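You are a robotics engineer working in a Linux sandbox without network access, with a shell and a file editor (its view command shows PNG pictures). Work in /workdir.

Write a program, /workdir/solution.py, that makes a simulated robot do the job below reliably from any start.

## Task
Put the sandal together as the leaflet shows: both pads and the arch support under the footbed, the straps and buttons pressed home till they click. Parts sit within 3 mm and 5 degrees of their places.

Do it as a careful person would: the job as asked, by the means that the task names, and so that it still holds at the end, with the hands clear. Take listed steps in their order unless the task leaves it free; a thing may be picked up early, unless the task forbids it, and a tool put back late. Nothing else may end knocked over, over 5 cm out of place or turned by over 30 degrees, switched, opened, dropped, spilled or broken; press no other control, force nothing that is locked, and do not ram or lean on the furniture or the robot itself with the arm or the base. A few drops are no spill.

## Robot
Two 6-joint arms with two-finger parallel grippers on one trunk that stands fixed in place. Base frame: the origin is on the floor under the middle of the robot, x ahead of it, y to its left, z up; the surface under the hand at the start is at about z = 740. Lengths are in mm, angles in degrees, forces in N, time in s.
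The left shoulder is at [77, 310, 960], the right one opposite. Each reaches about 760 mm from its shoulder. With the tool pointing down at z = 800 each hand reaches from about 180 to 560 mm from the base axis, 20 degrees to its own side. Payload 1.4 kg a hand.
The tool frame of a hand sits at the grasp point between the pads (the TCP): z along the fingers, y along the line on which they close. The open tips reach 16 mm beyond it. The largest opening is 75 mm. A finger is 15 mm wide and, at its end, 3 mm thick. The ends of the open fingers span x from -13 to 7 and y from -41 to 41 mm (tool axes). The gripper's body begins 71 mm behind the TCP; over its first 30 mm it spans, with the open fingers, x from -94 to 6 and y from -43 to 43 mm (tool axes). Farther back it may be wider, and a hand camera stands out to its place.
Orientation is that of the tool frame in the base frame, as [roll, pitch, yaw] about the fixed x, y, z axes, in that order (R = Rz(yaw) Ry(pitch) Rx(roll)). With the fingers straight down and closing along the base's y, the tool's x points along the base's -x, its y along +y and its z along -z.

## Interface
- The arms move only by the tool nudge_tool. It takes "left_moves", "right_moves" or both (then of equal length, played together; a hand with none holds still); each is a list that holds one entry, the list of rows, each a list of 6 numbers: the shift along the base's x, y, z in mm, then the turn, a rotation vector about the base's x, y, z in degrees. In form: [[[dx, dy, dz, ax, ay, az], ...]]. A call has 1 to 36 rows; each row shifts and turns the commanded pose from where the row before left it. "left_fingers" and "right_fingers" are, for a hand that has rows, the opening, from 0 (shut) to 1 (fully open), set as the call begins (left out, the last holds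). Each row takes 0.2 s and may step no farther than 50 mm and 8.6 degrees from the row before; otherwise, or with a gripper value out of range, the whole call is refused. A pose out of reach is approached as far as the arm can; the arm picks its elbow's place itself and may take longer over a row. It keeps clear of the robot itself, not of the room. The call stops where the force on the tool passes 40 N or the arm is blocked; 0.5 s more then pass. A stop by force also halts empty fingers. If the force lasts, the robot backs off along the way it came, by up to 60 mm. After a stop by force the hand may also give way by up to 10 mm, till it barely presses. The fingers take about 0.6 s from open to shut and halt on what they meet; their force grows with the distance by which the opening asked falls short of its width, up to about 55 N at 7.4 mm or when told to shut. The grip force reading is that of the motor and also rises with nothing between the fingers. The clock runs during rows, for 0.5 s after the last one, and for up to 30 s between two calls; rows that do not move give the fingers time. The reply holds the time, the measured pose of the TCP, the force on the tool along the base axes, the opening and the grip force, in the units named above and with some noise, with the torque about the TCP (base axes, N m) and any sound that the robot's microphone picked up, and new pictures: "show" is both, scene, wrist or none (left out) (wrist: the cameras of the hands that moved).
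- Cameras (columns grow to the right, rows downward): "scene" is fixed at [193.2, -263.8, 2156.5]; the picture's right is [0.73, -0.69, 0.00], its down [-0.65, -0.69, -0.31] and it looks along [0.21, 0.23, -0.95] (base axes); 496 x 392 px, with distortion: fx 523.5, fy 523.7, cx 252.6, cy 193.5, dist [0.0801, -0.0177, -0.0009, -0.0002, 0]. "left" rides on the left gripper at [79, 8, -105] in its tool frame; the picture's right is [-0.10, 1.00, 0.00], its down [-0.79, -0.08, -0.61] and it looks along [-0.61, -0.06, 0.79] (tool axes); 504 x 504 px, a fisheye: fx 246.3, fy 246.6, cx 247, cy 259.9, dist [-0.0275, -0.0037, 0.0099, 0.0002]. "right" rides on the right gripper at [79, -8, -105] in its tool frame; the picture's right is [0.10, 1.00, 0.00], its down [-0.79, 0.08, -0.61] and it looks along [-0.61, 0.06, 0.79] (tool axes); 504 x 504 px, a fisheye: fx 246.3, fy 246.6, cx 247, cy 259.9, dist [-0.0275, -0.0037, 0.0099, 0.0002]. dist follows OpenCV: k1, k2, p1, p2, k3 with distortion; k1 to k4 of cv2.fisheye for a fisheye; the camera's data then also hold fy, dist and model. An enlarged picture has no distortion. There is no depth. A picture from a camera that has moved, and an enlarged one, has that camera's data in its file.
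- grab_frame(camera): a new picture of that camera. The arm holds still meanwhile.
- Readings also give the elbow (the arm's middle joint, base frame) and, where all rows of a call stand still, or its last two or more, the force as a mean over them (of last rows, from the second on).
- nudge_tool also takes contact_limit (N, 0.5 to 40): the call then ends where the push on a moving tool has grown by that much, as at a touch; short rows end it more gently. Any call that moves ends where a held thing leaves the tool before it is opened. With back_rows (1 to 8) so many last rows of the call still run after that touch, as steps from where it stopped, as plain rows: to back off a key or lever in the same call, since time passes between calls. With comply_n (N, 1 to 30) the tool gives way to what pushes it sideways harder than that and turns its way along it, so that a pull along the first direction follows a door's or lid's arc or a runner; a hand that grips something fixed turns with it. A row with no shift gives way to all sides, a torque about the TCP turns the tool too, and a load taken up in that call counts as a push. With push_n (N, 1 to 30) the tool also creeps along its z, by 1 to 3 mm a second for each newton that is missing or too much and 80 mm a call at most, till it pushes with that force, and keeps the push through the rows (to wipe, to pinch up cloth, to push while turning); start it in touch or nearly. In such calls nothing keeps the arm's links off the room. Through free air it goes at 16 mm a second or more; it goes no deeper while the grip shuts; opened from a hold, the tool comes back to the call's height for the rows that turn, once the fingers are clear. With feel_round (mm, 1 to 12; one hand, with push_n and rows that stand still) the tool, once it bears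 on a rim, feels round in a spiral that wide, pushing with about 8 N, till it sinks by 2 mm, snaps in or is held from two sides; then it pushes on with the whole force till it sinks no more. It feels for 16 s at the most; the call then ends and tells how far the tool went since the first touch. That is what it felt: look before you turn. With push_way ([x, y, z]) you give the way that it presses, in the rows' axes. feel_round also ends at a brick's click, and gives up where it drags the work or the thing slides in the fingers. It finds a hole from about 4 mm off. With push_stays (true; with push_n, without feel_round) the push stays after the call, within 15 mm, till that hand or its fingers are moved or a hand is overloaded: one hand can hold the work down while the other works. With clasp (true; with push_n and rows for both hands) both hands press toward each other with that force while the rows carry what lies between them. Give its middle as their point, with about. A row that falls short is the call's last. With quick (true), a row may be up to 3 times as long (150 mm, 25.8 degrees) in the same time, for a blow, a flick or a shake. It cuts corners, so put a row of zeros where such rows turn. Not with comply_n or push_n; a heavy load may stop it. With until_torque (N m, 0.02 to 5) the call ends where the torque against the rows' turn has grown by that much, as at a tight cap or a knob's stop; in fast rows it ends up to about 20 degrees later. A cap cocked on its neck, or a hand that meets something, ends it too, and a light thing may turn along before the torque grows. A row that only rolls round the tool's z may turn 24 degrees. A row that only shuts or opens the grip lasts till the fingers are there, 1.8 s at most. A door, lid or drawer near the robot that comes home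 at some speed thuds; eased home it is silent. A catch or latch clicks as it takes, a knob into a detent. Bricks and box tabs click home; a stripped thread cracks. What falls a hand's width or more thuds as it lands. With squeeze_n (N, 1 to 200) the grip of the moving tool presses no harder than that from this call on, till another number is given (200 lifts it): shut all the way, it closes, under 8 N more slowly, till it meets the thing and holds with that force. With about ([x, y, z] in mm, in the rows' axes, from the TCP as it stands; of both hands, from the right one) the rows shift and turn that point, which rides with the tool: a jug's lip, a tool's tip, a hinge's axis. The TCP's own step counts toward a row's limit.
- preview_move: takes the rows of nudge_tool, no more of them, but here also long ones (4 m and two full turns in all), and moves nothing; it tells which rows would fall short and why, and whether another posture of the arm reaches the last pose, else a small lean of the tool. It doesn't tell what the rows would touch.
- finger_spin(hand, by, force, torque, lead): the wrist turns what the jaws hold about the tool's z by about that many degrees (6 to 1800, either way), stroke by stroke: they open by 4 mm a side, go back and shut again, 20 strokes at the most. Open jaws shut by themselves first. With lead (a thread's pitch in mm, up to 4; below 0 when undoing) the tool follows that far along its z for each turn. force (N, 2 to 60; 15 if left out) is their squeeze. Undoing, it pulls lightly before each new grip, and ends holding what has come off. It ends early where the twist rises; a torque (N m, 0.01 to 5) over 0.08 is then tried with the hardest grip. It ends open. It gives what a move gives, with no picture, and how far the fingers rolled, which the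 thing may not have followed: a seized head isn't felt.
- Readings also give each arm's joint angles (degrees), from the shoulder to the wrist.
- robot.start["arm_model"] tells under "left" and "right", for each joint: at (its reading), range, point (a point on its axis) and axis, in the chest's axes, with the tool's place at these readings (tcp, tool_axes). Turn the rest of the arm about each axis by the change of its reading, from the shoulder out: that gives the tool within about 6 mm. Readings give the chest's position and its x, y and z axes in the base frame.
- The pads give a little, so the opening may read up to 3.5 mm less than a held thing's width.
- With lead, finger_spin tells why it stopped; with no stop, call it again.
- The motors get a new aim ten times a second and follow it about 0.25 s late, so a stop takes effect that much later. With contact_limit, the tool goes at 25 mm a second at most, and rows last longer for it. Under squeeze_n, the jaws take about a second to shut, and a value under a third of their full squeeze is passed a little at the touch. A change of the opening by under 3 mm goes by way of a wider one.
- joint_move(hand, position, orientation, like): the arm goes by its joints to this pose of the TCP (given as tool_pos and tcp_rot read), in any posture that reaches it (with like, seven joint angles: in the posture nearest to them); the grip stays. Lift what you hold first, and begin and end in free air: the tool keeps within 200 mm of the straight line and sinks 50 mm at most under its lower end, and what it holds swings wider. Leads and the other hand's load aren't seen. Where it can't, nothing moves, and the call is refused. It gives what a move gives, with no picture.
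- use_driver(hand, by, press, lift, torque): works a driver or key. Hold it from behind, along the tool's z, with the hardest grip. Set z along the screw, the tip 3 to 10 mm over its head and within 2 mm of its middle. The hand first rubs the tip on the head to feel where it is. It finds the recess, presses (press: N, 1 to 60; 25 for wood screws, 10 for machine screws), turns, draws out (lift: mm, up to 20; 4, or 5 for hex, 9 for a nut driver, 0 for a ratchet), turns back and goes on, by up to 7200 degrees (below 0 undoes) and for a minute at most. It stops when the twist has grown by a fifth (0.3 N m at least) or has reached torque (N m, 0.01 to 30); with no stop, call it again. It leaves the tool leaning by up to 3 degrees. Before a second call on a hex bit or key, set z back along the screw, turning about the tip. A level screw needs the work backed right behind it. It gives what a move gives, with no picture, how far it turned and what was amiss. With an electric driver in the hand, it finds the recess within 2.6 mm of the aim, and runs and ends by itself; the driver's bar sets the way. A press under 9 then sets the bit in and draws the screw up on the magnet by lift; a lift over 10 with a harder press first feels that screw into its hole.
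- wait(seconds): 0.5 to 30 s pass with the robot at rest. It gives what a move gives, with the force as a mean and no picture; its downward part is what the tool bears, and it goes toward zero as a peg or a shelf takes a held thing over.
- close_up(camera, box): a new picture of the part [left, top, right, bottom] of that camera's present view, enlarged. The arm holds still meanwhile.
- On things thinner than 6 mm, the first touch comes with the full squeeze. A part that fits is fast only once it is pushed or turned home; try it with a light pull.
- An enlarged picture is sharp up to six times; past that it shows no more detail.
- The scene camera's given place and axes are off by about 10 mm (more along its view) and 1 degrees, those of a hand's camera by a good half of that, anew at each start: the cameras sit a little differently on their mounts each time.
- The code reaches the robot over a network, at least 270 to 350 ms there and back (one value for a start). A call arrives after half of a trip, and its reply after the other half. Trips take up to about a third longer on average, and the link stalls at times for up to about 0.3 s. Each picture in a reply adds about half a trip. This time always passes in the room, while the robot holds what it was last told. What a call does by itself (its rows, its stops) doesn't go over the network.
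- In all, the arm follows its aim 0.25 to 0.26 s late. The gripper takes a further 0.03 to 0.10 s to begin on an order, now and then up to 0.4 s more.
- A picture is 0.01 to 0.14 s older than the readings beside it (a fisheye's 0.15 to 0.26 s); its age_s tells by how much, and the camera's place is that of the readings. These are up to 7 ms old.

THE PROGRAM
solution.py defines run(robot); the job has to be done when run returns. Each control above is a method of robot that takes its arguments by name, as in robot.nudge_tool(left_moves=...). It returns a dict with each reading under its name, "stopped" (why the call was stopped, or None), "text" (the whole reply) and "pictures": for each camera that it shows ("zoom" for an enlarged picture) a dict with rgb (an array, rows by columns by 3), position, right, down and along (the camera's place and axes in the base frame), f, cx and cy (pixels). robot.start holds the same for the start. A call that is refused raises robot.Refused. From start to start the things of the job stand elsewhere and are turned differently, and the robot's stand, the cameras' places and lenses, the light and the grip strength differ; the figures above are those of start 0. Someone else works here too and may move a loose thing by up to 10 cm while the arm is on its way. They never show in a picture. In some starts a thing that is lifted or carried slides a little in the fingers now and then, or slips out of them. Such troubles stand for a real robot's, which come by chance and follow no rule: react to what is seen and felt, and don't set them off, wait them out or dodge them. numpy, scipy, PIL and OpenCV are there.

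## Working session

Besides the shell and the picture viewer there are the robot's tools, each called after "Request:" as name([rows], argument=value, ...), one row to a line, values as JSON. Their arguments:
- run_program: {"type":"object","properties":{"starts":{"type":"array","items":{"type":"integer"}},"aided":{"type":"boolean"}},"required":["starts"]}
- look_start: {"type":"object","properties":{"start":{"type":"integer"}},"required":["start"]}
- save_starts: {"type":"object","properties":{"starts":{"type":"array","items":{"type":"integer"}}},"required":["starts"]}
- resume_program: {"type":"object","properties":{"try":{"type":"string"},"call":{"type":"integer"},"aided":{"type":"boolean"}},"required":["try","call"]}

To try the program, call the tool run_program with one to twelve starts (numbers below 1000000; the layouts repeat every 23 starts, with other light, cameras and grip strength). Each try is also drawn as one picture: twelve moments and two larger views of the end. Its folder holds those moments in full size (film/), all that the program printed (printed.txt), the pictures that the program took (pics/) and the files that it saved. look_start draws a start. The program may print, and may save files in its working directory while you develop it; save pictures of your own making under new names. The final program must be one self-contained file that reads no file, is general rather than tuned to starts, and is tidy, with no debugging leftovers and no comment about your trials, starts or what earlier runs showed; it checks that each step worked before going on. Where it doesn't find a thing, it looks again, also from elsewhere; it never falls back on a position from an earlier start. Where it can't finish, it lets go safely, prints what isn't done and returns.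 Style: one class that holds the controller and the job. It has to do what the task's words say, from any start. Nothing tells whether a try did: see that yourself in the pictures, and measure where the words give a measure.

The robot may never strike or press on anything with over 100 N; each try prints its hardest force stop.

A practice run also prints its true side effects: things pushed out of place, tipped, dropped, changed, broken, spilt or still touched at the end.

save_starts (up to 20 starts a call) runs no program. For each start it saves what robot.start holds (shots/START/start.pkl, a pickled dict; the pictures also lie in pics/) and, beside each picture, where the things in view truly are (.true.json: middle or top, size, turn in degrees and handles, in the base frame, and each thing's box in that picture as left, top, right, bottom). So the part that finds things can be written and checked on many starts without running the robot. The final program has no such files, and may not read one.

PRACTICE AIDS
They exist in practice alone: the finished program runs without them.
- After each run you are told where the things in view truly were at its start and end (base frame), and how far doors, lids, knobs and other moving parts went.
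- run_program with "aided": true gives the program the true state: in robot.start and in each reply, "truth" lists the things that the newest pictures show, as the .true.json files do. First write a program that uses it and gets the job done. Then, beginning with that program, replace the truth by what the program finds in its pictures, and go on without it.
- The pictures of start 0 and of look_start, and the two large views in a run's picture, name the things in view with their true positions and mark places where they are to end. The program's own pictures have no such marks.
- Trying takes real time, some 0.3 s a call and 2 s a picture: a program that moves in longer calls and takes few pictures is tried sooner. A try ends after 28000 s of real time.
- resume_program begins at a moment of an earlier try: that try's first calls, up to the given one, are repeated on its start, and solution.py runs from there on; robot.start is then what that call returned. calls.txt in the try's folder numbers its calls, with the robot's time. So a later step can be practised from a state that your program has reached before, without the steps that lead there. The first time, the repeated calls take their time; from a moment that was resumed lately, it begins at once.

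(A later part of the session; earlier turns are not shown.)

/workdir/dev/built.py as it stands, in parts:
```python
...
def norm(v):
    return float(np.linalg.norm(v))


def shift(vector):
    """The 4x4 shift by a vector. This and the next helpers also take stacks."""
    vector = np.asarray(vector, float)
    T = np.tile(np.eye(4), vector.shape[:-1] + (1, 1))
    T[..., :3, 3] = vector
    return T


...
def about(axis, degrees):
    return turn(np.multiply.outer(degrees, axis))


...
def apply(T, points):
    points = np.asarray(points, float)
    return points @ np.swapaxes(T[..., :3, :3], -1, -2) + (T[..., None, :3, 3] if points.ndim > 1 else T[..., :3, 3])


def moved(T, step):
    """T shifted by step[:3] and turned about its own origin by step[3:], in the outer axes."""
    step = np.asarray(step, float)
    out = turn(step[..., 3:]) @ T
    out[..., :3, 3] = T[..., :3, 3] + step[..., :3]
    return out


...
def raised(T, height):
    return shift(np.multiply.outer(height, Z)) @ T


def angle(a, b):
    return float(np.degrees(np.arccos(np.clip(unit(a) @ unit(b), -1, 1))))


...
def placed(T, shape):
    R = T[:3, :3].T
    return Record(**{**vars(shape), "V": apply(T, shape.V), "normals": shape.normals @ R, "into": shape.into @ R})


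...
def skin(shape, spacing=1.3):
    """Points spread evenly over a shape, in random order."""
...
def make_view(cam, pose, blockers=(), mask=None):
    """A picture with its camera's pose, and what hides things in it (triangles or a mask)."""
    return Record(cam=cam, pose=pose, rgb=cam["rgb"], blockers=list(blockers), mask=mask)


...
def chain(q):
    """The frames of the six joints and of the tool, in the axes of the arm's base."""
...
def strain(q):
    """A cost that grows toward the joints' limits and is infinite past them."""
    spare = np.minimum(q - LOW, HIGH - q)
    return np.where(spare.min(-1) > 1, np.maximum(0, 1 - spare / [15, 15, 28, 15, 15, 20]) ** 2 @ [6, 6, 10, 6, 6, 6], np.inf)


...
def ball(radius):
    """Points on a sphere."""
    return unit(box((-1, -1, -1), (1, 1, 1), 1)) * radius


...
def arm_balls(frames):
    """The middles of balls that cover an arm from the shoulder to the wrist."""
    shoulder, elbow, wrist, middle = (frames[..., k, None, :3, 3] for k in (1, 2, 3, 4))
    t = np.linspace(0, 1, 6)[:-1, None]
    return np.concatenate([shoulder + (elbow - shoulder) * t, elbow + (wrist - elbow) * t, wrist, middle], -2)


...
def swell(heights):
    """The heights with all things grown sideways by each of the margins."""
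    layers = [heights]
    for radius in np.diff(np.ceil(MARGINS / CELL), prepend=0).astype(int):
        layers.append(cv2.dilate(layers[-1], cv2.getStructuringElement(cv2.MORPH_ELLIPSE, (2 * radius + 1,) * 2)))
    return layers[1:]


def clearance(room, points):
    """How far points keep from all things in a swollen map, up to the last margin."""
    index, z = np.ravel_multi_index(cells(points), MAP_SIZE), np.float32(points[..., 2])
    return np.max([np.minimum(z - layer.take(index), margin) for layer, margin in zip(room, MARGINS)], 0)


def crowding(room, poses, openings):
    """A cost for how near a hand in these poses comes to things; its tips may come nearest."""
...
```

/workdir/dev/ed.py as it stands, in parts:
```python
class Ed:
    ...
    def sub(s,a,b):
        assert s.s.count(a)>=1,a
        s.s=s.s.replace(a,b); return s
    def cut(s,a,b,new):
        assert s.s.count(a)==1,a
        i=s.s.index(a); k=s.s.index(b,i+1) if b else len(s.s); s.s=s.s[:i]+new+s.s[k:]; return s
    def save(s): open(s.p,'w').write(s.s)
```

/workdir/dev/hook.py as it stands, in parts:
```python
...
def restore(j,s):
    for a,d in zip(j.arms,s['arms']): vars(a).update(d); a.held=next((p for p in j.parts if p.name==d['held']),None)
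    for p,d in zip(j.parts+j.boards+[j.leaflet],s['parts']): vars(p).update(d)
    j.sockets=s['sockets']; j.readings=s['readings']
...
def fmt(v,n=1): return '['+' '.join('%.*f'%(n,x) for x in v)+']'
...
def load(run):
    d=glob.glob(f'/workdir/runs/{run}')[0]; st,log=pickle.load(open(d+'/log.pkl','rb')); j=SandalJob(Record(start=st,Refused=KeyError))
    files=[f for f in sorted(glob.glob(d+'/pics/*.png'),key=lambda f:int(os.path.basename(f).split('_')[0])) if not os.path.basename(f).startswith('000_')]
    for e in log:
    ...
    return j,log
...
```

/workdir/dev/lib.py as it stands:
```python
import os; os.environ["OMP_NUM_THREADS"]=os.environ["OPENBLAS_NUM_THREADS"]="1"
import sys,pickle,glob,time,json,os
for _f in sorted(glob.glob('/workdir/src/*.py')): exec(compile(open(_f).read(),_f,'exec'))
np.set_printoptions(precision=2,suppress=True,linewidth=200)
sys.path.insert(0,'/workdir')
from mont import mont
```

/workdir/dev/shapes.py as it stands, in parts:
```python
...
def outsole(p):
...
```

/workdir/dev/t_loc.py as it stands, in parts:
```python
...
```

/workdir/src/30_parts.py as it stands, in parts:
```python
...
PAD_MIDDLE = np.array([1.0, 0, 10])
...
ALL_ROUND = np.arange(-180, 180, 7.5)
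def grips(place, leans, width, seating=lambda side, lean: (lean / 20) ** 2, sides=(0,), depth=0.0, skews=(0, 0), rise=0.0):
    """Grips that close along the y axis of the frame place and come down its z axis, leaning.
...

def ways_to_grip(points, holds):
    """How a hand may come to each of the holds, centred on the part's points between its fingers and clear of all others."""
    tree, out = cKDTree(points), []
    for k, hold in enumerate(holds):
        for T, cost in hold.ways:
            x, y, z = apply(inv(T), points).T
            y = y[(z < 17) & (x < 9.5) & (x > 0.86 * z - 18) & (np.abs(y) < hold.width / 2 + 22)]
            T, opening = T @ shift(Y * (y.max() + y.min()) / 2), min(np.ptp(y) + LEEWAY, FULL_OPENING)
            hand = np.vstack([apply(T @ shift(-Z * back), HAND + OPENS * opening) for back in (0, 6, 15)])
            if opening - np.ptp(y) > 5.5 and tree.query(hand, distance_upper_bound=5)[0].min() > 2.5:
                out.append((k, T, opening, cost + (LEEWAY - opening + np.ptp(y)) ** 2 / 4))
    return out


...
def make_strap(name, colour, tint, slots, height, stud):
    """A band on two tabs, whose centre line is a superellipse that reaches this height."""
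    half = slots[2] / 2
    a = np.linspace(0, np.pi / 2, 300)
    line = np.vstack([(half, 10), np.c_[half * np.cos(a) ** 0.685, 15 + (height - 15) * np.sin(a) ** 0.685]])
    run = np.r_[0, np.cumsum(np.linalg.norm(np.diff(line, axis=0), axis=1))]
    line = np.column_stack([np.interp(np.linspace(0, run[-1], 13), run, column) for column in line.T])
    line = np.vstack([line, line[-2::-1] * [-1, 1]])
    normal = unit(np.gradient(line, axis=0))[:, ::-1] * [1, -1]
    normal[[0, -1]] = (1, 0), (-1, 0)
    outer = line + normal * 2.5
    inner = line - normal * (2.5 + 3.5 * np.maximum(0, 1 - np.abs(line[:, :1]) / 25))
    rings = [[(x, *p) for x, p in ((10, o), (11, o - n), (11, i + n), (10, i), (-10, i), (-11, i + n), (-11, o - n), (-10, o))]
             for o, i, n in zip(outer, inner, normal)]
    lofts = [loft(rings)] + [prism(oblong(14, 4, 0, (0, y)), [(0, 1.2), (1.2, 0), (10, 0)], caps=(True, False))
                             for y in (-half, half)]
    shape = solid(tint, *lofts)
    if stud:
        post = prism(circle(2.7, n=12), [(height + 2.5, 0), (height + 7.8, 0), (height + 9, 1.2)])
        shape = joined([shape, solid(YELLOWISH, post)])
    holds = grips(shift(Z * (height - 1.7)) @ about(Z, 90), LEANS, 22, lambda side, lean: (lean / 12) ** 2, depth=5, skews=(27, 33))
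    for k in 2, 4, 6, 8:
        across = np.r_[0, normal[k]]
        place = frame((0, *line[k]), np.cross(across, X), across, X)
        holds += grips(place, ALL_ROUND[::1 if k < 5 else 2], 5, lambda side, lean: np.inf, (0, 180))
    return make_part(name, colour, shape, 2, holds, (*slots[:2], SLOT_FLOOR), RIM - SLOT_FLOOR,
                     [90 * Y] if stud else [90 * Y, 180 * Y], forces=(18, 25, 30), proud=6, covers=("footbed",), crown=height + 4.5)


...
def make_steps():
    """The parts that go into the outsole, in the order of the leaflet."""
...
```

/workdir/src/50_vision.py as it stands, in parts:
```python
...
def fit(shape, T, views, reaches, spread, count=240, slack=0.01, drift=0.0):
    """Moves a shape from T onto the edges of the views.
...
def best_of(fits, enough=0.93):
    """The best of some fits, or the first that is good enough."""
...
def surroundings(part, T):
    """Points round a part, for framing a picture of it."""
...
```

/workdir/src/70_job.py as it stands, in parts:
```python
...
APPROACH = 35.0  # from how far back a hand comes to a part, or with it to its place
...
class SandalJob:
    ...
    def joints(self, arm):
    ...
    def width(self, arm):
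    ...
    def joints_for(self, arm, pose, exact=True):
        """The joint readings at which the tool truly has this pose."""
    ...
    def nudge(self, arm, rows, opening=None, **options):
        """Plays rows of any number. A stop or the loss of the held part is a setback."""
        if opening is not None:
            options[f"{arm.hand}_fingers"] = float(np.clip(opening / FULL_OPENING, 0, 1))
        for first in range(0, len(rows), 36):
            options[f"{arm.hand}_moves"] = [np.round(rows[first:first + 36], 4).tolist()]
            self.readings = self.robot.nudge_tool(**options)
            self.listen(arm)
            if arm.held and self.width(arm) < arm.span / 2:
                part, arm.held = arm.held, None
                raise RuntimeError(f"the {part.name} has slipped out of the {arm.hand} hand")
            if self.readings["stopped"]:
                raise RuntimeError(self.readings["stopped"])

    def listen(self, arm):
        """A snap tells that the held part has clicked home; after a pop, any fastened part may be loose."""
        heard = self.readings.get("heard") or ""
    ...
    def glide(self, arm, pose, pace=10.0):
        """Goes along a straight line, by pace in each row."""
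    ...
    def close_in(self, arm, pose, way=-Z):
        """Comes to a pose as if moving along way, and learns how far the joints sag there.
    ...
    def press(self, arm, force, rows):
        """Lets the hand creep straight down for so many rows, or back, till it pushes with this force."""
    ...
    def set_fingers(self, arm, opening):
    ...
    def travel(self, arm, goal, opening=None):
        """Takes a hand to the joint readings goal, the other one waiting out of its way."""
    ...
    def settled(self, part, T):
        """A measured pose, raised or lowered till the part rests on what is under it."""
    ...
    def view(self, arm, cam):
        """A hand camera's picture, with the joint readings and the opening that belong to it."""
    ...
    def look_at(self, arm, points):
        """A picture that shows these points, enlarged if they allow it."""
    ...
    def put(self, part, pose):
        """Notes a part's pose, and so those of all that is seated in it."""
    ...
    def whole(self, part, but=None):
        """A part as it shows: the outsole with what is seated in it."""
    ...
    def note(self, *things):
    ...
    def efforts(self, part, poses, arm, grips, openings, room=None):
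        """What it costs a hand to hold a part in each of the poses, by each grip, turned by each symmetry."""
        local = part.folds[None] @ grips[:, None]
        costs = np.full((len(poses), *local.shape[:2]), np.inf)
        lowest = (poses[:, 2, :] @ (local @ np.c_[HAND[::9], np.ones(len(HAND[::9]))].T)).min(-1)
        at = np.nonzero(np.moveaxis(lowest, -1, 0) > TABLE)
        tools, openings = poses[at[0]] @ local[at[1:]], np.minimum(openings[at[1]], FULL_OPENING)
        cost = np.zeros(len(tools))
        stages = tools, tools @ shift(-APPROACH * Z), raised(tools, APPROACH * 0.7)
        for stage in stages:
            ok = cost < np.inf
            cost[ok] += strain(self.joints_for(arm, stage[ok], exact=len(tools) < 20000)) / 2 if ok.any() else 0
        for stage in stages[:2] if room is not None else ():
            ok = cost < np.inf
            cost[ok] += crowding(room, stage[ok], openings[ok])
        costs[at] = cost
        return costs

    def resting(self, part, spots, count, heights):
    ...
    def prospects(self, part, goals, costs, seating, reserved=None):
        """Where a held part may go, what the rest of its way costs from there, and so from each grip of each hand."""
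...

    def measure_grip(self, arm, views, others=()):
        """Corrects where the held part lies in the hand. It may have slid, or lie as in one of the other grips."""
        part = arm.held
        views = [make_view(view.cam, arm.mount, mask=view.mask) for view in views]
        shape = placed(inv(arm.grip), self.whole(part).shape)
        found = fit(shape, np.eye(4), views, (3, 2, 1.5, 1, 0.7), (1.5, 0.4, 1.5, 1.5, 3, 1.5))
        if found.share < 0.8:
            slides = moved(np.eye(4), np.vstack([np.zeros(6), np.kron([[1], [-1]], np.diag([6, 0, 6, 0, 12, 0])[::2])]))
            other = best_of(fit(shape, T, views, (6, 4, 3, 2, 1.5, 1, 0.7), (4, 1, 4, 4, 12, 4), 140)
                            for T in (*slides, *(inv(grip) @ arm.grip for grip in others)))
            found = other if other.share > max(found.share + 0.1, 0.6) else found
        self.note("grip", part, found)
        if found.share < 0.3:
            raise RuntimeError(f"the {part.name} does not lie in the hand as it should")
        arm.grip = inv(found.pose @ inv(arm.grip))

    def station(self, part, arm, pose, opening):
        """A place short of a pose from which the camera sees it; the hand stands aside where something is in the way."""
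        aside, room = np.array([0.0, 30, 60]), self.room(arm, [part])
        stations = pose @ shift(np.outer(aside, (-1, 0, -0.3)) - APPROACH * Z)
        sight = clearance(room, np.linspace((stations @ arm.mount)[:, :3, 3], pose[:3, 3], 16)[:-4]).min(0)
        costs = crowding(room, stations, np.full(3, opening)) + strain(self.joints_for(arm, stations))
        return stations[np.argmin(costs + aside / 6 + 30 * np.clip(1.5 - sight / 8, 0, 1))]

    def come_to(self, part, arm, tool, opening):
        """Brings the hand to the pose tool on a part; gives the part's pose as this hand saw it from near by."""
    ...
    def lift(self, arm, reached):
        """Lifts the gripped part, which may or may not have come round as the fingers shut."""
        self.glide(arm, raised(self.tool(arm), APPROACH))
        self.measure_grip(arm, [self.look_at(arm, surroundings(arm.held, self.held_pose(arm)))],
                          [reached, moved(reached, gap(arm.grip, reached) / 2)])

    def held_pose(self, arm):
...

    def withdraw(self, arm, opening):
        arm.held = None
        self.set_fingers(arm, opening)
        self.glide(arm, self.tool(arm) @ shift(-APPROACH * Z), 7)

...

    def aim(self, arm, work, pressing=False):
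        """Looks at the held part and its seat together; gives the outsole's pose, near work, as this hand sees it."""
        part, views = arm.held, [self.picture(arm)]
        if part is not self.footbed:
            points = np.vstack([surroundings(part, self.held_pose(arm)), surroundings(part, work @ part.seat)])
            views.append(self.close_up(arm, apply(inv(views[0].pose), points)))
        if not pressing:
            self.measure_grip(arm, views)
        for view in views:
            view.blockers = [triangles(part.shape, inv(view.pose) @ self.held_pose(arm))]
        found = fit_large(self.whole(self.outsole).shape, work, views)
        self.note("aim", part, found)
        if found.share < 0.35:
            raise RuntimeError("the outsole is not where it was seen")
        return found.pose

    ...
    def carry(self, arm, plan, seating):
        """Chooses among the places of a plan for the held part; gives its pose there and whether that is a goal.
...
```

View /workdir/runs/028_start231/film.png

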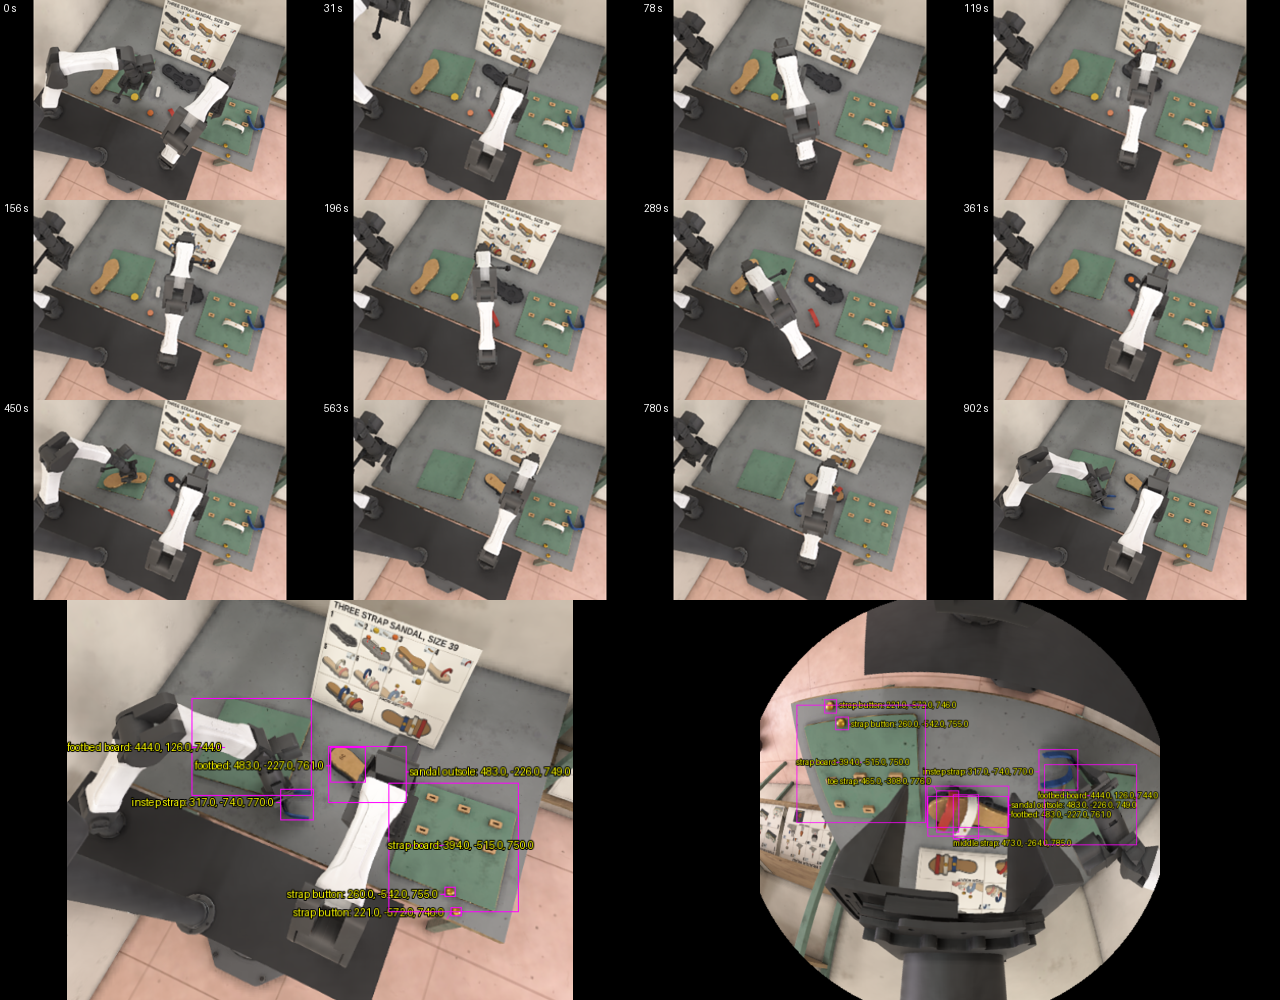

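```bash
cd /workdir; python - <<'E'
exec(open('/workdir/dev/hook.py').read())
j,log=load('028_start231')
for e in log:
    if e['kind']=='call' and e['name']=='nudge_tool' and 300<=e['call']<=322:
        r=e['reply']; j.readings=r
        arm=j.arms[0 if 'left_moves' in e['args'] else 1]
        F=arm.base@chain(j.joints(arm))
        print(e['call'],'/'.join(e['by'][-4:-2]),arm.hand[0],'el',fmt(F[2,:3,3],0),'w',fmt(F[3,:3,3],0),'m',fmt(F[4,:3,3],0),'t',fmt(F[6,:3,3],0),'q',fmt(j.joints(arm),0),fmt(r[arm.hand+'_force'],0),r['time'])
E
python dev/t_v.py 2>&1 | head -3; cat dev/t_g.py
```

```text
300 travel/follow_route r el [183 -447 1161] w [336 -631 1082] m [350 -647 1012] t [413 -651 851] q [-50 40 68 55 -1 82] [2 -3 1] 651.5
302 travel/follow_route r el [181 -477 1139] w [306 -658 1017] m [327 -687 952] t [400 -691 796] q [-55 47 72 32 -29 -36] [1 -1 2] 661.8
303 come_to/close_in r el [183 -478 1136] w [309 -659 1013] m [329 -688 948] t [403 -690 793] q [-55 48 71 32 -29 -36] [-6 7 3] 663.2
305 come_to/close_in r el [191 -480 1129] w [321 -657 1005] m [342 -687 941] t [416 -690 785] q [-54 50 69 31 -29 -35] [-6 7 2] 665.2
306 come_to/close_in r el [190 -480 1130] w [319 -657 1004] m [340 -686 939] t [414 -690 784] q [-54 50 70 31 -29 -35] [-5 8 2] 666.6
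307 come_to/glide r el [200 -486 1116] w [330 -660 988] m [352 -689 924] t [427 -693 768] q [-53 54 67 29 -28 -34] [-6 7 3] 668.7
308 bring/grasp r el [200 -486 1116] w [331 -660 989] m [354 -691 926] t [430 -698 772] q [-53 54 67 28 -28 -33] [3 -4 5] 670.3
309 lift/glide r el [192 -476 1132] w [330 -659 1026] m [353 -690 964] t [429 -698 809] q [-53 49 65 34 -28 -33] [5 -7 -3] 671.9
311 travel/follow_route r el [273 -296 1140] w [400 -294 923] m [342 -295 877] t [287 -136 839] q [1 47 103 82 -53 88] [-3 0 3] 681.1
312 set_down/close_in r el [278 -297 1134] w [400 -295 913] m [342 -296 868] t [287 -136 830] q [1 49 102 81 -53 87] [-3 -0 4] 682.8
314 set_down/close_in r el [283 -298 1129] w [399 -296 905] m [340 -297 860] t [287 -138 822] q [1 50 102 80 -53 88] [-0 -1 -0] 684.8
315 bring/set_down r el [287 -297 1123] w [398 -296 897] m [340 -297 852] t [287 -137 814] q [1 52 102 78 -54 88] [2 -2 -1] 687.4
316 let_go/withdraw r el [287 -297 1124] w [398 -296 898] m [340 -297 852] t [287 -137 814] q [1 52 102 78 -54 88] [-0 -2 -1] 689.1
317 withdraw/glide r el [287 -320 1122] w [418 -331 907] m [357 -326 865] t [305 -166 827] q [-5 52 97 87 -49 83] [-5 3 4] 691.0
318 travel/follow_route r el [129 -269 1218] w [341 -172 1123] m [343 -171 1049] t [322 -133 882] q [25 12 100 66 -0 78] [2 1 -2] 695.9
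320 travel/follow_route r el [111 -250 1219] w [279 -88 1122] m [281 -86 1049] t [313 -117 882] q [44 11 101 65 0 -82] [3 2 0] 703.4
322 attempt/free_hands r el [107 -255 1220] w [279 -89 1140] m [281 -87 1067] t [314 -118 900] q [44 10 99 69 0 -82] [0 0 -3] 705.7
Traceback (most recent call last):
  File "/workdir/dev/t_v.py", line 7, in <module>
    mont(ims,'/workdir/pics/a.png',min(len(ims),3 if len(ims)<7 else 4),400)
# t_g.py run:call ... : the last view at or before call, with the fitted outline of the last note at that call
exec(open('/workdir/dev/hook.py').read())
ims=[]
for spec in sys.argv[1:]:
    run,calls=spec.split(':'); j,log=load(run)
    for c in calls.split(','):
        back=c.count('-'); c=int(c.strip('-'))
        n=[x for x in log if x['kind'] in('grip','locate','pregrasp','aim','check') and x['call']<=c][-1]
        e=[x for x in log if x['kind']=='view' and x['call']<=c][-1-back]; v=getview(j,e,n['state']); a=bgr(v,1.6); part=next(p for p in j.parts if p.name==n['part']); f=n['found']
        if n['kind']=='grip': outline(a,v,j.whole(part).shape,j.tool(v.arm)@f['pose']@inv(v.arm.grip),r=22)
        elif n['kind']=='aim': outline(a,v,j.whole(j.outsole).shape,f['pose'],n=300,r=20); outline(a,v,part.shape,j.held_pose(v.arm),(0,255,255),n=60,r=18)
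        elif n['kind']!='check': outline(a,v,j.whole(part).shape,f['pose'],r=22)
        cv2.putText(a,'%s #%d %s %.2f'%(run[-3:],e['call'],n['kind'],f['share']),(5,25),0,.8,(0,255,0),2); ims.append(a)
mont(ims,'/workdir/pics/a.png',min(len(ims),3 if len(ims)<7 else 4),400)
```

```bash
cd /workdir; cat > dev/t_self.py <<'E'
exec(open('/workdir/dev/hook.py').read())
rows=[]
for d in sorted(sum([glob.glob('/workdir/runs/'+g) for g in sys.argv[1:]],[])):
    if not os.path.exists(d+'/log.pkl'): continue
    j,log=load(os.path.basename(d))
    for e in log:
        if e['kind']=='call' and e['name']=='nudge_tool':
            r=e['reply']; j.readings=r
            arm=j.arms[0 if 'left_moves' in e['args'] else 1]
            q=j.joints(arm); F=arm.base@chain(q); P=apply(F[6],HAND+OPENS*j.width(arm))
            a,b=F[2,:3,3],F[3,:3,3]; t=np.clip((P-a)@(b-a)/norm(b-a)**2,0,1); D=np.linalg.norm(P-a-t[:,None]*(b-a),axis=1)
            rows.append((D.min(),os.path.basename(d)[-3:],e['call'],'/'.join(e['by'][-4:-2]),arm.hand[0],fmt(q,0),fmt(HAND[D.argmin()],0),fmt(r[arm.hand+'_torque'],2)))
rows.sort()
for r in rows[:25]: print('%.0f'%r[0],*r[1:])
E
python dev/t_self.py "028*" "024*"
```

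```text
45 234 207 come_to/glide l [13 35 110 28 52 56] [-76 -30 -170] [0.10 -0.12 -0.03]
45 234 208 bring/grasp l [13 35 110 28 52 55] [-76 -30 -170] [0.13 -0.26 -0.02]
45 234 209 lift/glide l [13 28 109 36 52 55] [-76 -30 -170] [0.11 -0.02 0.02]
45 234 203 come_to/close_in l [18 30 112 36 54 63] [-76 -30 -170] [-0.10 -0.04 -0.03]
45 230 481 come_to/close_in l [-34 37 102 19 -55 -28] [-76 30 -170] [0.03 -0.03 0.05]
45 234 188 bring/grasp l [12 38 104 38 54 63] [-76 -30 -170] [0.04 -0.02 -0.04]
46 230 480 travel/follow_route l [-34 37 103 20 -55 -29] [-76 30 -170] [-0.01 0.08 0.01]
46 234 189 lift/glide l [12 31 104 43 53 61] [-76 -30 -170] [0.11 -0.04 -0.02]
46 234 187 come_to/glide l [12 38 104 38 54 64] [-76 -30 -170] [0.09 -0.16 -0.04]
46 234 202 travel/follow_route l [19 30 111 39 54 65] [-76 -30 -170] [0.07 0.08 0.01]
47 234 206 come_to/close_in l [16 33 109 35 51 60] [-76 -30 -170] [-0.05 0.00 -0.03]
47 234 205 come_to/close_in l [16 33 109 35 51 60] [-76 -30 -170] [-0.10 -0.01 -0.05]
47 230 483 come_to/close_in l [-31 39 101 16 -54 -25] [-76 30 -170] [0.06 -0.02 0.07]
47 230 484 come_to/close_in l [-31 39 102 16 -54 -24] [-76 30 -170] [0.09 0.01 0.09]
48 234 185 come_to/close_in l [15 36 103 44 52 68] [-76 -30 -170] [-0.09 0.00 -0.02]
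48 234 186 come_to/close_in l [15 36 103 44 52 68] [-76 -30 -170] [-0.10 -0.02 -0.04]
48 234 183 come_to/close_in l [18 34 105 47 54 72] [-76 -30 -170] [0.10 0.04 -0.03]
49 231 315 bring/set_down r [1 52 102 78 -54 88] [-12 0 -170] [-0.03 0.07 0.08]
49 231 316 let_go/withdraw r [1 52 102 78 -54 88] [-12 0 -170] [-0.04 0.08 0.10]
49 234 182 travel/follow_route l [18 33 104 49 54 73] [-76 -30 -170] [0.09 0.13 0.07]
49 231 314 set_down/close_in r [1 50 102 80 -53 88] [-12 0 -170] [-0.06 0.07 0.07]
49 231 312 set_down/close_in r [1 49 102 81 -53 87] [-12 0 -170] [-0.01 0.02 0.07]
49 231 311 travel/follow_route r [1 47 103 82 -53 88] [-12 0 -170] [-0.04 0.05 0.10]
49 230 485 come_to/glide l [-29 42 101 11 -53 -21] [-76 30 -170] [0.05 0.00 0.08]
50 230 486 bring/grasp l [-29 42 101 11 -53 -21] [-76 30 -170] [0.03 -0.06 0.07]
```

```bash
cd /workdir; cat dev/x_pull.py; cat dev/x_arg.txt; cat dev/t_l0.py | head -40; cat dev/ed.py; cat dev/t_btn.py
```

```text
exec(open('/workdir/dev/hook.py').read())
def run(robot):
    _,log=load('024_start219'); st=pickle.load(open('/workdir/runs/024_start219/log.pkl','rb'))[0]
    robot.start=st; j=Dev(robot)
    i,e=next((i,e) for i,e in enumerate(log) if e['kind']=='hooked'); restore(j,e['state']); arm=next(a for a in j.arms if not a.parked)
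    P=[x for x in log[:i] if x['kind']=='pregrasp'][-1]['found']['pose']; way=unit(e['found']['way']); T0=j.tool(arm)
    def show(d):
        r=robot.close_up(camera=arm.hand,box=[150,150,350,350]); T=inv(P)@j.tool(arm)
        print(d,fmt(apply(T,(0,0,16))),j.readings[arm.hand+'_force'],[(t['centre'],t['yaw'],t['tilt']) for t in r['truth'] if 'outsole' in t['name']])
    j.glide(arm,raised(T0,8),4)
    T1=shift(apply(P,(3,-8,5.5+3+3))-apply(T0,(0,0,16)))@T0
    j.close_in(arm,raised(T1,8)); j.close_in(arm,T1); show('over')
    j.press(arm,5,6); show('pressed')
    for d in range(6):
        before=j.joints(arm); j.nudge(arm,np.tile(np.r_[way*5,0,0,0],(3,1)),push_n=5,push_way=[0,0,-1]); show(15*d+15)
024_start229 87
exec(open('/workdir/dev/hook.py').read())
j,log=load('022_start161')
e=[e for e in log if e['kind']=='plan' and e['part']=='toe strap'][0]; restore(j,e['state']); part=j.steps[4]; print(part.pose,j.outsole.pose)
t=time.time(); stops=j.stopovers(part); print(len(stops),np.unique(stops[:,2,2].round(),return_counts=True),np.unique(apply(stops,part.middle)[:,:2].round(),axis=0).tolist())
rooms=[j.room(a,[part]) for a in j.arms]
eff=np.stack([j.efforts(part,stops,a,part.grips,part.widths+LEEWAY,r).min(-1) for a,r in zip(j.arms,rooms)],1)
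picks=j.picking(part,j.arms[1],rooms[1]).min(-1)
for w in np.argsort(picks)[:14]:
    g=part.ways.grip[w]; f=j.picking(part,j.arms[1],rooms[1])[w].argmin(); T=part.pose@part.folds[f]@part.ways.poses[w]
    print('%.1f'%picks[w],g,part.grips[g][:3,3],'z',T[:3,2],[eff[stops[:,2,2].round()==u,1,g].min(initial=np.inf).round(1) for u in(1,0,-1)])
ok=eff<np.inf
for u in 1,0,-1:
  for v in 1,0,-1:
    if u>v: print(u,v,[(eff[stops[:,2,2].round()==u,h].min(0,initial=np.inf)+eff[stops[:,2,2].round()==v,h].min(0,initial=np.inf)).min() for h in(0,1)])
goals=raised(j.outsole.pose@part.seat,part.entry)[None]
plan=j.prospects(part,goals,np.zeros(1),part.seating); print(plan.picks.min(),[plan.rest[1:][stops[:,2,2].round()==u].min() for u in (1,0,-1)])
class Ed:
    def __init__(s,p): s.p='/workdir/'+p; s.s=open(s.p).read()
    def sub(s,a,b):
        assert s.s.count(a)>=1,a
        s.s=s.s.replace(a,b); return s
    def cut(s,a,b,new):
        assert s.s.count(a)==1,a
        i=s.s.index(a); k=s.s.index(b,i+1) if b else len(s.s); s.s=s.s[:i]+new+s.s[k:]; return s
    def save(s): open(s.p,'w').write(s.s)
exec(open('/workdir/dev/t_loc.py').read().split("if __name__")[0])
name=sys.argv[1]; ims=[]
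for d in sorted(sum((glob.glob('/workdir/runs/'+r) for r in sys.argv[2:]),[])):
    run=os.path.basename(d); P=None
    for j,e,part,views in locs(run,name,kinds=('locate','pregrasp')):
        tr=next(x for x in load.log if x['kind']=='call' and x['call']==e['call'])['reply'].get('truth') or [] if 0 else []
        if e['kind']=='locate':
            near = distance_to(area(apply(part.pose, part.skin[:200]))) < 8; flat=np.ptp(j.heights([part])[near]) < 1
            f=fit_closely(part,part.pose,views,flat); P=j.settled(part,f.pose); ref=P
        else:
            view=views[0]; ref=P
            part.pose=P; f=fit_nearby(part,view)
        print(run[-3:],e['call'],e['kind'][:3],'old %.2f new %.2f'%(e['found']['share'],f.share),fmt(gap(f.pose,ref)[:3]),'tilt %.0f'%angle(f.pose[:3,2],Z))
        if f.share<0.85:
          for v,dr in zip(views,f.drift):
            a=bgr(v,1.2); outline(a,v,part.shape,shift(dr)@f.pose,n=80,r=26); cv2.putText(a,'%s #%d %.2f'%(run[-3:],e['call'],f.share),(5,25),0,.8,(0,255,0),2); ims.append(a)
if ims: mont(ims[:12],'/workdir/pics/a.png',4,380)
```

```bash
cd /workdir; cp -r src dev/src_028; cat > /tmp/e1.py <<'E'
exec(open('/workdir/dev/ed.py').read())
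e=Ed('src/30_parts.py')
e.sub('''def ways_to_grip(points, holds):''','''def between(points, T, width):
    """Where, along the line on which they close, a part's points lie between the fingers of a hand at T."""
    x, y, z = apply(inv(T), points).T
    return y[(z < 17) & (x < 9.5) & (x > 0.86 * z - 18) & (np.abs(y) < width / 2 + 22)]


def squared(points, hold):
    """A grip on a band that bends about x, turned till the fingers lie flattest on it."""
    middle = apply(hold.pose, PAD_MIDDLE)
    poses = shift(middle) @ about(X, np.arange(-30, 31, 3.0)) @ shift(-middle) @ hold.pose
    y, T = min(((between(points, T, hold.width), T) for T in poses), key=lambda option: np.ptp(option[0]))
    T = T @ shift(Y * (y.max() + y.min()) / 2)
    return Record(pose=T, width=np.ptp(y), seating=hold.seating, ways=[(T, (np.ptp(y) - hold.width) ** 2 / 8)])


def ways_to_grip(points, holds):''')
e.sub('''            x, y, z = apply(inv(T), points).T
            y = y[(z < 17) & (x < 9.5) & (x > 0.86 * z - 18) & (np.abs(y) < hold.width / 2 + 22)]
''','''            y = between(points, T, hold.width)
''')
e.sub('''depth=5, skews=(27, 33))
    for k in 2, 4, 6, 8:''','''depth=5, skews=(27, 18))
    points = skin(shape, 2)
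    for k in 2, 4, 6, 8:''')
e.sub('''        holds += grips(place, ALL_ROUND[::1 if k < 5 else 2], 5, lambda side, lean: np.inf, (0, 180))
''','''        holds += [squared(points, hold) for hold in grips(place, ALL_ROUND, 5, lambda side, lean: np.inf, (0, 180))]
''')
e.save()
E
python /tmp/e1.py; cat > /tmp/t.py <<'E'
exec(open('/workdir/dev/hook.py').read())
t=time.time(); steps=make_steps(); print(time.time()-t)
for p in steps[4:7]:
    print(p.name,len(p.grips),len(p.ways.grip))
    room=swell(np.full(MAP_SIZE,TABLE,np.float32)); at=shift((300,0,TABLE))
    side=np.flatnonzero(p.seating==np.inf); out=[]
    cs=[]
    for rest in p.rests:
        c=np.min([crowding(room,at@rest@f@p.grips[side],p.widths[side]+10) for f in p.folds],0); cs.append(c)
    for a,b in ((0,1),(1,2),(0,2))[:1+2*(len(p.rests)>2)]:
        tot=cs[a]+cs[b]; print(' rests',a,b,(tot<np.inf).sum())
        for i in np.argsort(tot)[:10]:
            if tot[i]<np.inf:
                g=p.grips[side[i]]; print('   c %.1f %.1f w %.1f pad'%(cs[a][i],cs[b][i],p.widths[side[i]]),fmt(apply(g,PAD_MIDDLE),0),'z',fmt(g[:3,2],2),'y',fmt(g[:3,1],2))
E
python /tmp/t.py
```

```text
4.496659755706787
toe strap 310 838
 rests 0 1 14
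   c 6.7 0.0 w 13.7 pad [0 37 41] z [-0.87 0.49 -0.11] y [0.00 -0.22 -0.97]
   c 6.8 0.0 w 9.0 pad [0 25 47] z [-0.87 0.50 -0.03] y [0.00 -0.06 -1.00]
   c 6.8 0.0 w 14.0 pad [0 37 41] z [0.87 0.49 -0.11] y [0.00 0.22 0.97]
   c 6.9 0.0 w 9.2 pad [0 25 47] z [0.87 0.50 -0.03] y [0.00 0.06 1.00]
   c 7.4 0.0 w 9.0 pad [0 25 47] z [0.92 0.38 -0.02] y [0.00 0.06 1.00]
   c 7.4 0.0 w 9.0 pad [0 25 47] z [-0.92 0.38 -0.02] y [0.00 -0.06 -1.00]
   c 8.0 0.0 w 12.0 pad [0 37 42] z [0.92 0.37 -0.09] y [0.00 0.22 0.97]
   c 8.0 0.0 w 9.0 pad [0 25 47] z [0.97 0.26 -0.02] y [0.00 0.06 1.00]
   c 8.0 0.0 w 9.0 pad [0 25 47] z [-0.97 0.26 -0.02] y [0.00 -0.06 -1.00]
   c 8.4 0.0 w 8.4 pad [0 25 47] z [-0.99 0.13 -0.01] y [0.00 -0.06 -1.00]
 rests 1 2 8
   c 5.5 0.0 w 6.1 pad [0 49 23] z [-0.61 -0.03 0.79] y [0.00 -1.00 -0.04]
   c 5.5 0.0 w 6.0 pad [-0 49 23] z [0.61 -0.08 0.79] y [0.00 1.00 0.10]
   c 0.0 6.0 w 6.0 pad [-0 49 23] z [0.71 -0.07 0.70] y [0.00 1.00 0.10]
   c 0.0 6.0 w 6.0 pad [0 49 23] z [-0.71 -0.07 0.70] y [0.00 -1.00 -0.10]
   c 6.4 0.0 w 6.4 pad [-0 49 23] z [-0.79 -0.06 0.61] y [0.00 1.00 0.10]
   c 6.4 0.0 w 6.4 pad [0 49 23] z [0.79 -0.06 0.61] y [0.00 -1.00 -0.10]
   c 6.4 3.9 w 11.5 pad [0 44 34] z [0.79 -0.18 0.58] y [0.00 -0.95 -0.30]
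   c 6.4 3.9 w 11.5 pad [0 44 34] z [-0.79 -0.18 0.58] y [0.00 0.95 0.30]
 rests 0 2 0
middle strap 311 839
 rests 0 1 32
   c 0.0 0.0 w 18.0 pad [0 40 49] z [-0.87 0.47 -0.17] y [0.00 -0.33 -0.94]
   c 0.0 0.0 w 18.1 pad [0 40 49] z [0.87 0.47 -0.17] y [0.00 0.33 0.94]
   c 0.0 0.0 w 10.5 pad [-0 29 58] z [-0.92 0.38 -0.06] y [0.00 -0.15 -0.99]
   c 0.0 0.0 w 10.5 pad [0 29 58] z [0.92 0.38 -0.06] y [0.00 0.15 0.99]
   c 0.0 0.0 w 15.4 pad [0 29 60] z [-0.87 0.50 -0.05] y [0.00 -0.10 -0.99]
   c 0.0 0.0 w 9.8 pad [-0 29 58] z [-0.97 0.26 -0.04] y [0.00 -0.15 -0.99]
   c 0.0 0.0 w 10.0 pad [0 29 58] z [0.97 0.26 -0.04] y [0.00 0.15 0.99]
   c 0.1 0.0 w 8.5 pad [0 29 58] z [0.99 0.13 -0.03] y [0.00 0.20 0.98]
   c 0.1 0.0 w 9.5 pad [0 29 58] z [-0.99 0.13 -0.03] y [0.00 -0.20 -0.98]
   c 0.4 0.0 w 8.2 pad [0 29 59] z [1.00 -0.00 0.00] y [0.00 0.20 0.98]
instep strap 303 831
 rests 0 1 27
   c 0.0 0.0 w 10.8 pad [0 26 67] z [-0.71 0.60 -0.37] y [0.00 0.52 0.85]
   c 0.0 0.0 w 16.5 pad [0 26 65] z [0.92 0.35 -0.15] y [0.00 0.38 0.92]
   c 0.0 0.0 w 13.6 pad [0 26 66] z [0.97 0.23 -0.11] y [0.00 0.43 0.90]
   c 0.0 0.0 w 8.5 pad [0 33 54] z [-0.71 0.32 -0.63] y [0.00 0.89 0.45]
   c 0.0 0.0 w 8.2 pad [0 33 54] z [0.71 0.32 -0.63] y [0.00 -0.89 -0.45]
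   c 0.0 0.0 w 14.1 pad [-0 26 66] z [-0.97 0.23 -0.11] y [0.00 -0.43 -0.90]
   c 0.0 0.0 w 16.9 pad [-0 26 65] z [-0.92 0.35 -0.16] y [0.00 -0.43 -0.90]
   c 0.0 0.0 w 11.5 pad [-0 27 67] z [0.71 0.62 -0.34] y [0.00 -0.48 -0.88]
   c 0.8 0.0 w 9.9 pad [0 26 67] z [0.79 0.50 -0.34] y [0.00 -0.57 -0.82]
   c 0.9 0.0 w 10.5 pad [0 26 67] z [-0.79 0.50 -0.34] y [0.00 0.57 0.82]
```

```bash
cd /workdir; cat > /tmp/e1.py <<'E'
exec(open('/workdir/dev/ed.py').read())
e=Ed('src/50_vision.py')
e.s+='''

def elbow_room(room, frames):
    """A cost for how near the wrist of an arm with these frames, and the end of its forearm, come to things."""
    points = (arm_balls(frames)[:, 9:11, None] + ball(30)[::2]).reshape(len(frames), 26, 3)
    lack = 1 - clearance(room, points).min(-1) / MARGINS[-1]
    return np.where(lack < 0.4, 40 * lack ** 2, np.inf)
'''
e.save()
e=Ed('src/70_job.py')
e.sub('''"""Plays rows of any number. A stop or the loss of the held part is a setback."""''','''"""Plays rows of any number. A stop, a row that falls short or the loss of the held part is a setback."""''')
e.sub('''                raise RuntimeError(self.readings["stopped"])
''','''                raise RuntimeError(self.readings["stopped"])
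            if "out of reach" in self.readings["text"]:
                raise RuntimeError(f"the {arm.hand} arm cannot go there")
''')
e.sub('''            cost[ok] += crowding(room, stage[ok], openings[ok])
        costs[at] = cost
        return costs
''','''            cost[ok] += self.tightness(arm, room, stage[ok], openings[ok]) if ok.any() else 0
        costs[at] = cost
        return costs

    def tightness(self, arm, room, tools, openings):
        """A cost for how near a hand and its wrist come to things."""
        return crowding(room, tools, openings) + elbow_room(room, arm.base @ chain(self.joints_for(arm, tools, False)))
''')
e.sub('''costs = crowding(room, stations, np.full(3, opening)) + strain''','''costs = self.tightness(arm, room, stations, np.full(3, opening)) + strain''')
e.cut('''    def measure_grip(self, arm, views, others=()):''','''    def station(''','''    def measure_grip(self, arm, views, others=()):
        """Corrects where the held part lies in the hand, and tells whether it was found there.

        It may have slid or swung round, or lie as in one of the other grips.
        """
        part = arm.held
        views = [make_view(view.cam, arm.mount, mask=view.mask) for view in views]
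        shape = placed(inv(arm.grip), self.whole(part).shape)
        found = fit(shape, np.eye(4), views, (3, 2, 1.5, 1, 0.7), (1.5, 0.4, 1.5, 1.5, 3, 1.5))
        if found.share < 0.8:
            steps = np.vstack([np.zeros(6), np.kron([[1], [-1], [2], [-2]], np.diag([5, 0, 5, 12, 12, 12])[[0, 2, 3, 4, 5]])])
            slides = shift(PAD_MIDDLE) @ moved(np.eye(4), steps) @ shift(-PAD_MIDDLE)
            other = best_of(fit(shape, T, views, (6, 4, 3, 2, 1.5, 1, 0.7), (4, 1, 4, 6, 12, 6), 140)
                            for T in (*(inv(grip) @ arm.grip for grip in others), *slides))
            found = other if other.share > max(found.share + 0.1, 0.6) else found
        self.note("grip", part, found)
        if found.share > 0.3:
            arm.grip = inv(found.pose @ inv(arm.grip))
        return found.share > 0.3

    def check_grip(self, arm, views, others=()):
        if not self.measure_grip(arm, views, others):
            raise RuntimeError(f"the {arm.held.name} does not lie in the hand as it should")

''')
e.sub('''        self.measure_grip(arm, [self.look_at(arm, surroundings(arm.held, self.held_pose(arm)))],
                          [reached, moved(reached, gap(arm.grip, reached) / 2)])
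''','''        self.check_grip(arm, self.look_at_hand(arm), [reached, moved(reached, gap(arm.grip, reached) / 2)])

    def look_at_hand(self, arm):
        return [self.look_at(arm, surroundings(arm.held, self.held_pose(arm)))]
''')
e.sub('''            self.measure_grip(arm, views)
''','''            self.check_grip(arm, views)
''')
e.cut('''    def withdraw(self, arm, opening):''','''    def aim(''','''    def withdraw(self, arm, opening, distance=APPROACH):
        arm.held = None
        self.set_fingers(arm, opening)
        self.glide(arm, self.tool(arm) @ shift(-distance * Z), 7)

    def let_go(self, arm):
        self.withdraw(arm, self.width(arm) + LEEWAY)

    def leave_standing(self, arm):
        """Opens the fingers as wide as there is room round the held part, and backs away till they are clear of it."""
        room, tool, points = self.room(arm), self.tool(arm), cKDTree(apply(arm.held.pose, arm.held.skin))
        openings = np.minimum(self.width(arm) + LEEWAY * np.array([1, 1.6, 2.4, 3.2]), FULL_OPENING)
        nearness = np.array([points.query(apply(tool, HAND + OPENS * opening))[0].min() for opening in openings])
        opening = openings[np.argmin(crowding(room, np.array([tool] * len(openings)), openings) / 3 - np.minimum(nearness, 11))]
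        distances = APPROACH + np.array([0, 12, 24])
        ends = tool @ shift(-np.outer(distances, Z))
        nearness = np.array([points.query(apply(end, HAND + OPENS * opening))[0].min() for end in ends])
        costs = self.tightness(arm, room, ends, np.full(3, opening)) + strain(self.joints_for(arm, ends))
        self.note("leave", arm.held, Record(opening=opening, nearness=nearness.round(), costs=costs.round()))
        self.withdraw(arm, opening, distances[np.argmin(costs - np.minimum(nearness, 25))])

    def set_down(self, arm, pose):
        part = arm.held
        self.travel(arm, self.joints_for(arm, raised(pose, 28) @ arm.grip))
        self.close_in(arm, raised(pose, 20) @ arm.grip)
        if self.measure_grip(arm, self.look_at_hand(arm)):
            self.close_in(arm, raised(pose, 10) @ arm.grip)
        self.press(arm, 6, 10)
        self.note("down", part, Record(pose=pose))
        self.put(part, self.settled(part, self.held_pose(arm)))
        self.leave_standing(arm)

''')
e.save()
E
python /tmp/e1.py; cat > dev/t_pl.py <<'E'
# t_pl.py run:call ... : replan at the 'plan' note with that call number
exec(open('/workdir/dev/hook.py').read())
def show(j,part,depth=0):
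    goals=raised(j.outsole.pose@part.seat,part.entry)[None]
    t=time.time(); plan=j.prospects(part,goals,np.zeros(1),part.seating)
    hand,k,fold=np.unravel_index(plan.picks.argmin(),plan.picks.shape); g=part.ways.grip[k]
    T=part.pose@part.folds[fold]@part.ways.poses[k]; arm=j.arms[hand]
    print('  '*depth,part.name,'at',fmt(apply(part.pose,part.middle),0),'tilt %.0f'%angle(part.pose[:3,2],Z),'cost %.1f ease %.1f'%(plan.picks.min(),plan.ease),HANDS[hand],'way %.1f'%part.ways.costs[k],'w %.1f'%part.widths[g],'pad',fmt(apply(part.grips[g],PAD_MIDDLE),0),'lean %.0f'%angle(T[:3,2],-Z),'q',fmt(j.joints_for(arm,T),0),'%.1fs'%(time.time()-t))
    if plan.picks.min()==np.inf or depth>3: return plan
    arm.held,arm.grip,arm.span,arm.picked_at=part,part.folds[fold]@part.grips[g],part.widths[g],T
    pose,arrived=j.carry(arm,plan,part.seating[g]); T=pose@arm.grip; arm.held=None
    print('  '*depth,'   ->',fmt(apply(pose,part.middle),0),'tilt %.0f'%angle(pose[:3,2],Z),'arrived' if arrived else '','lean %.0f'%angle(T[:3,2],-Z),'q',fmt(j.joints_for(arm,T),0))
    if not arrived: part.pose=pose; show(j,part,depth+1)
    return plan
if __name__=='__main__':
  for spec in sys.argv[1:]:
    run,calls=spec.split(':'); j,log=load(run)
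    for c in calls.split(','):
        e=[e for e in log if e['kind']=='plan' and (e['call']==int(c) if c.isdigit() else c in e['part'])][0]; restore(j,e['state']); print(run,e['call'])
        show(j,next(p for p in j.parts if p.name==e['part']))
E
python dev/t_pl.py 028_start231:301,372 028_start232:toe 028_start230:toe 028_start240:toe 028_start250:button
```

```text
028_start231 301
 instep strap at [433 -659 757] tilt 90 cost 15.7 ease 1.7 right way 1.3 w 8.2 pad [0 33 54] lean 42 q [-54 63 48 47 -37 -48] 2.2s
    -> [314 -132 783] tilt 0  lean 51 q [3 37 117 50 -47 91]
   instep strap at [314 -132 783] tilt 0 cost 0.0 ease 0.0 right way 0.0 w 22.0 pad [0 0 71] lean 0 q [30 25 98 56 -0 27] 1.3s
      -> [471 -218 803] tilt 0 arrived lean 0 q [9 47 56 75 0 22]
028_start231 372
 instep strap at [303 -158 751] tilt 90 cost 14.3 ease 0.0 left way 0.3 w 6.6 pad [0 37 40] lean 45 q [-58 46 90 -1 -4 -4] 2.0s
    -> [362 28 792] tilt 0  lean 46 q [-64 49 86 37 -47 84]
   instep strap at [362 28 792] tilt 0 cost 0.0 ease 0.0 right way 0.0 w 22.0 pad [0 0 71] lean 0 q [53 48 56 74 -0 -69] 1.8s
      -> [472 -222 803] tilt 0 arrived lean 0 q [9 47 56 76 0 21]
028_start232 278
 toe strap at [670 -439 766] tilt 0 cost 20.6 ease 10.8 right way 10.1 w 22.0 pad [0 3 44] lean 41 q [-14 63 44 32 -19 -50] 2.1s
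    -> [547 -257 786] tilt 0 arrived lean 38 q [4 34 91 14 -8 -9]
028_start230 458
 toe strap at [682 -390 766] tilt 179 cost 74.7 ease 2.0 right way 5.2 w 11.5 pad [0 44 34] lean 40 q [0 68 41 29 11 -13] 2.0s
    -> [618 12 766] tilt 180  lean 41 q [27 61 53 29 -27 -62]
   toe strap at [618 12 766] tilt 180 cost 48.9 ease 0.7 left way 0.1 w 6.0 pad [-0 49 23] lean 38 q [-16 70 42 51 35 -110] 0.8s
      -> [442 300 760] tilt 90  lean 53 q [13 30 133 -34 15 11]
     toe strap at [442 300 760] tilt 90 cost 39.7 ease 0.1 left way 0.5 w 7.0 pad [0 25 47] lean 15 q [5 43 81 56 15 84] 0.7s
        -> [442 252 760] tilt 90  lean 15 q [-9 34 97 47 -15 -79]
       toe strap at [442 252 760] tilt 90 cost 29.9 ease 0.1 left way 4.7 w 11.1 pad [-0 49 23] lean 53 q [1 30 124 -8 42 43] 1.7s
          -> [458 348 775] tilt 0  lean 45 q [28 44 103 6 37 -93]
         toe strap at [458 348 775] tilt 0 cost 6.4 ease 0.0 left way 0.0 w 22.0 pad [0 2 44] lean 30 q [5 27 103 23 -13 -23] 0.6s
028_start240 184
 toe strap at [308 -552 751] tilt 90 cost 30.1 ease 0.2 right way 1.4 w 8.3 pad [-0 37 43] lean 45 q [-40 28 124 -3 35 49] 3.1s
    -> [522 92 775] tilt 0  lean 75 q [55 74 59 -27 38 -89]
   toe strap at [522 92 775] tilt 0 cost 11.3 ease 1.6 right way 0.0 w 22.0 pad [0 3 44] lean 38 q [38 62 41 37 -16 -16] 1.7s
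      -> [433 -322 786] tilt 0 arrived lean 38 q [-13 23 108 25 -34 -52]
028_start250 344
 button of the middle strap at [184 -383 751] tilt 36 cost inf ease 11.0 left way 9.2 w 20.0 pad [0 0 8] lean 83 q [-93 104 -0 152 -63 29] 2.2s
```

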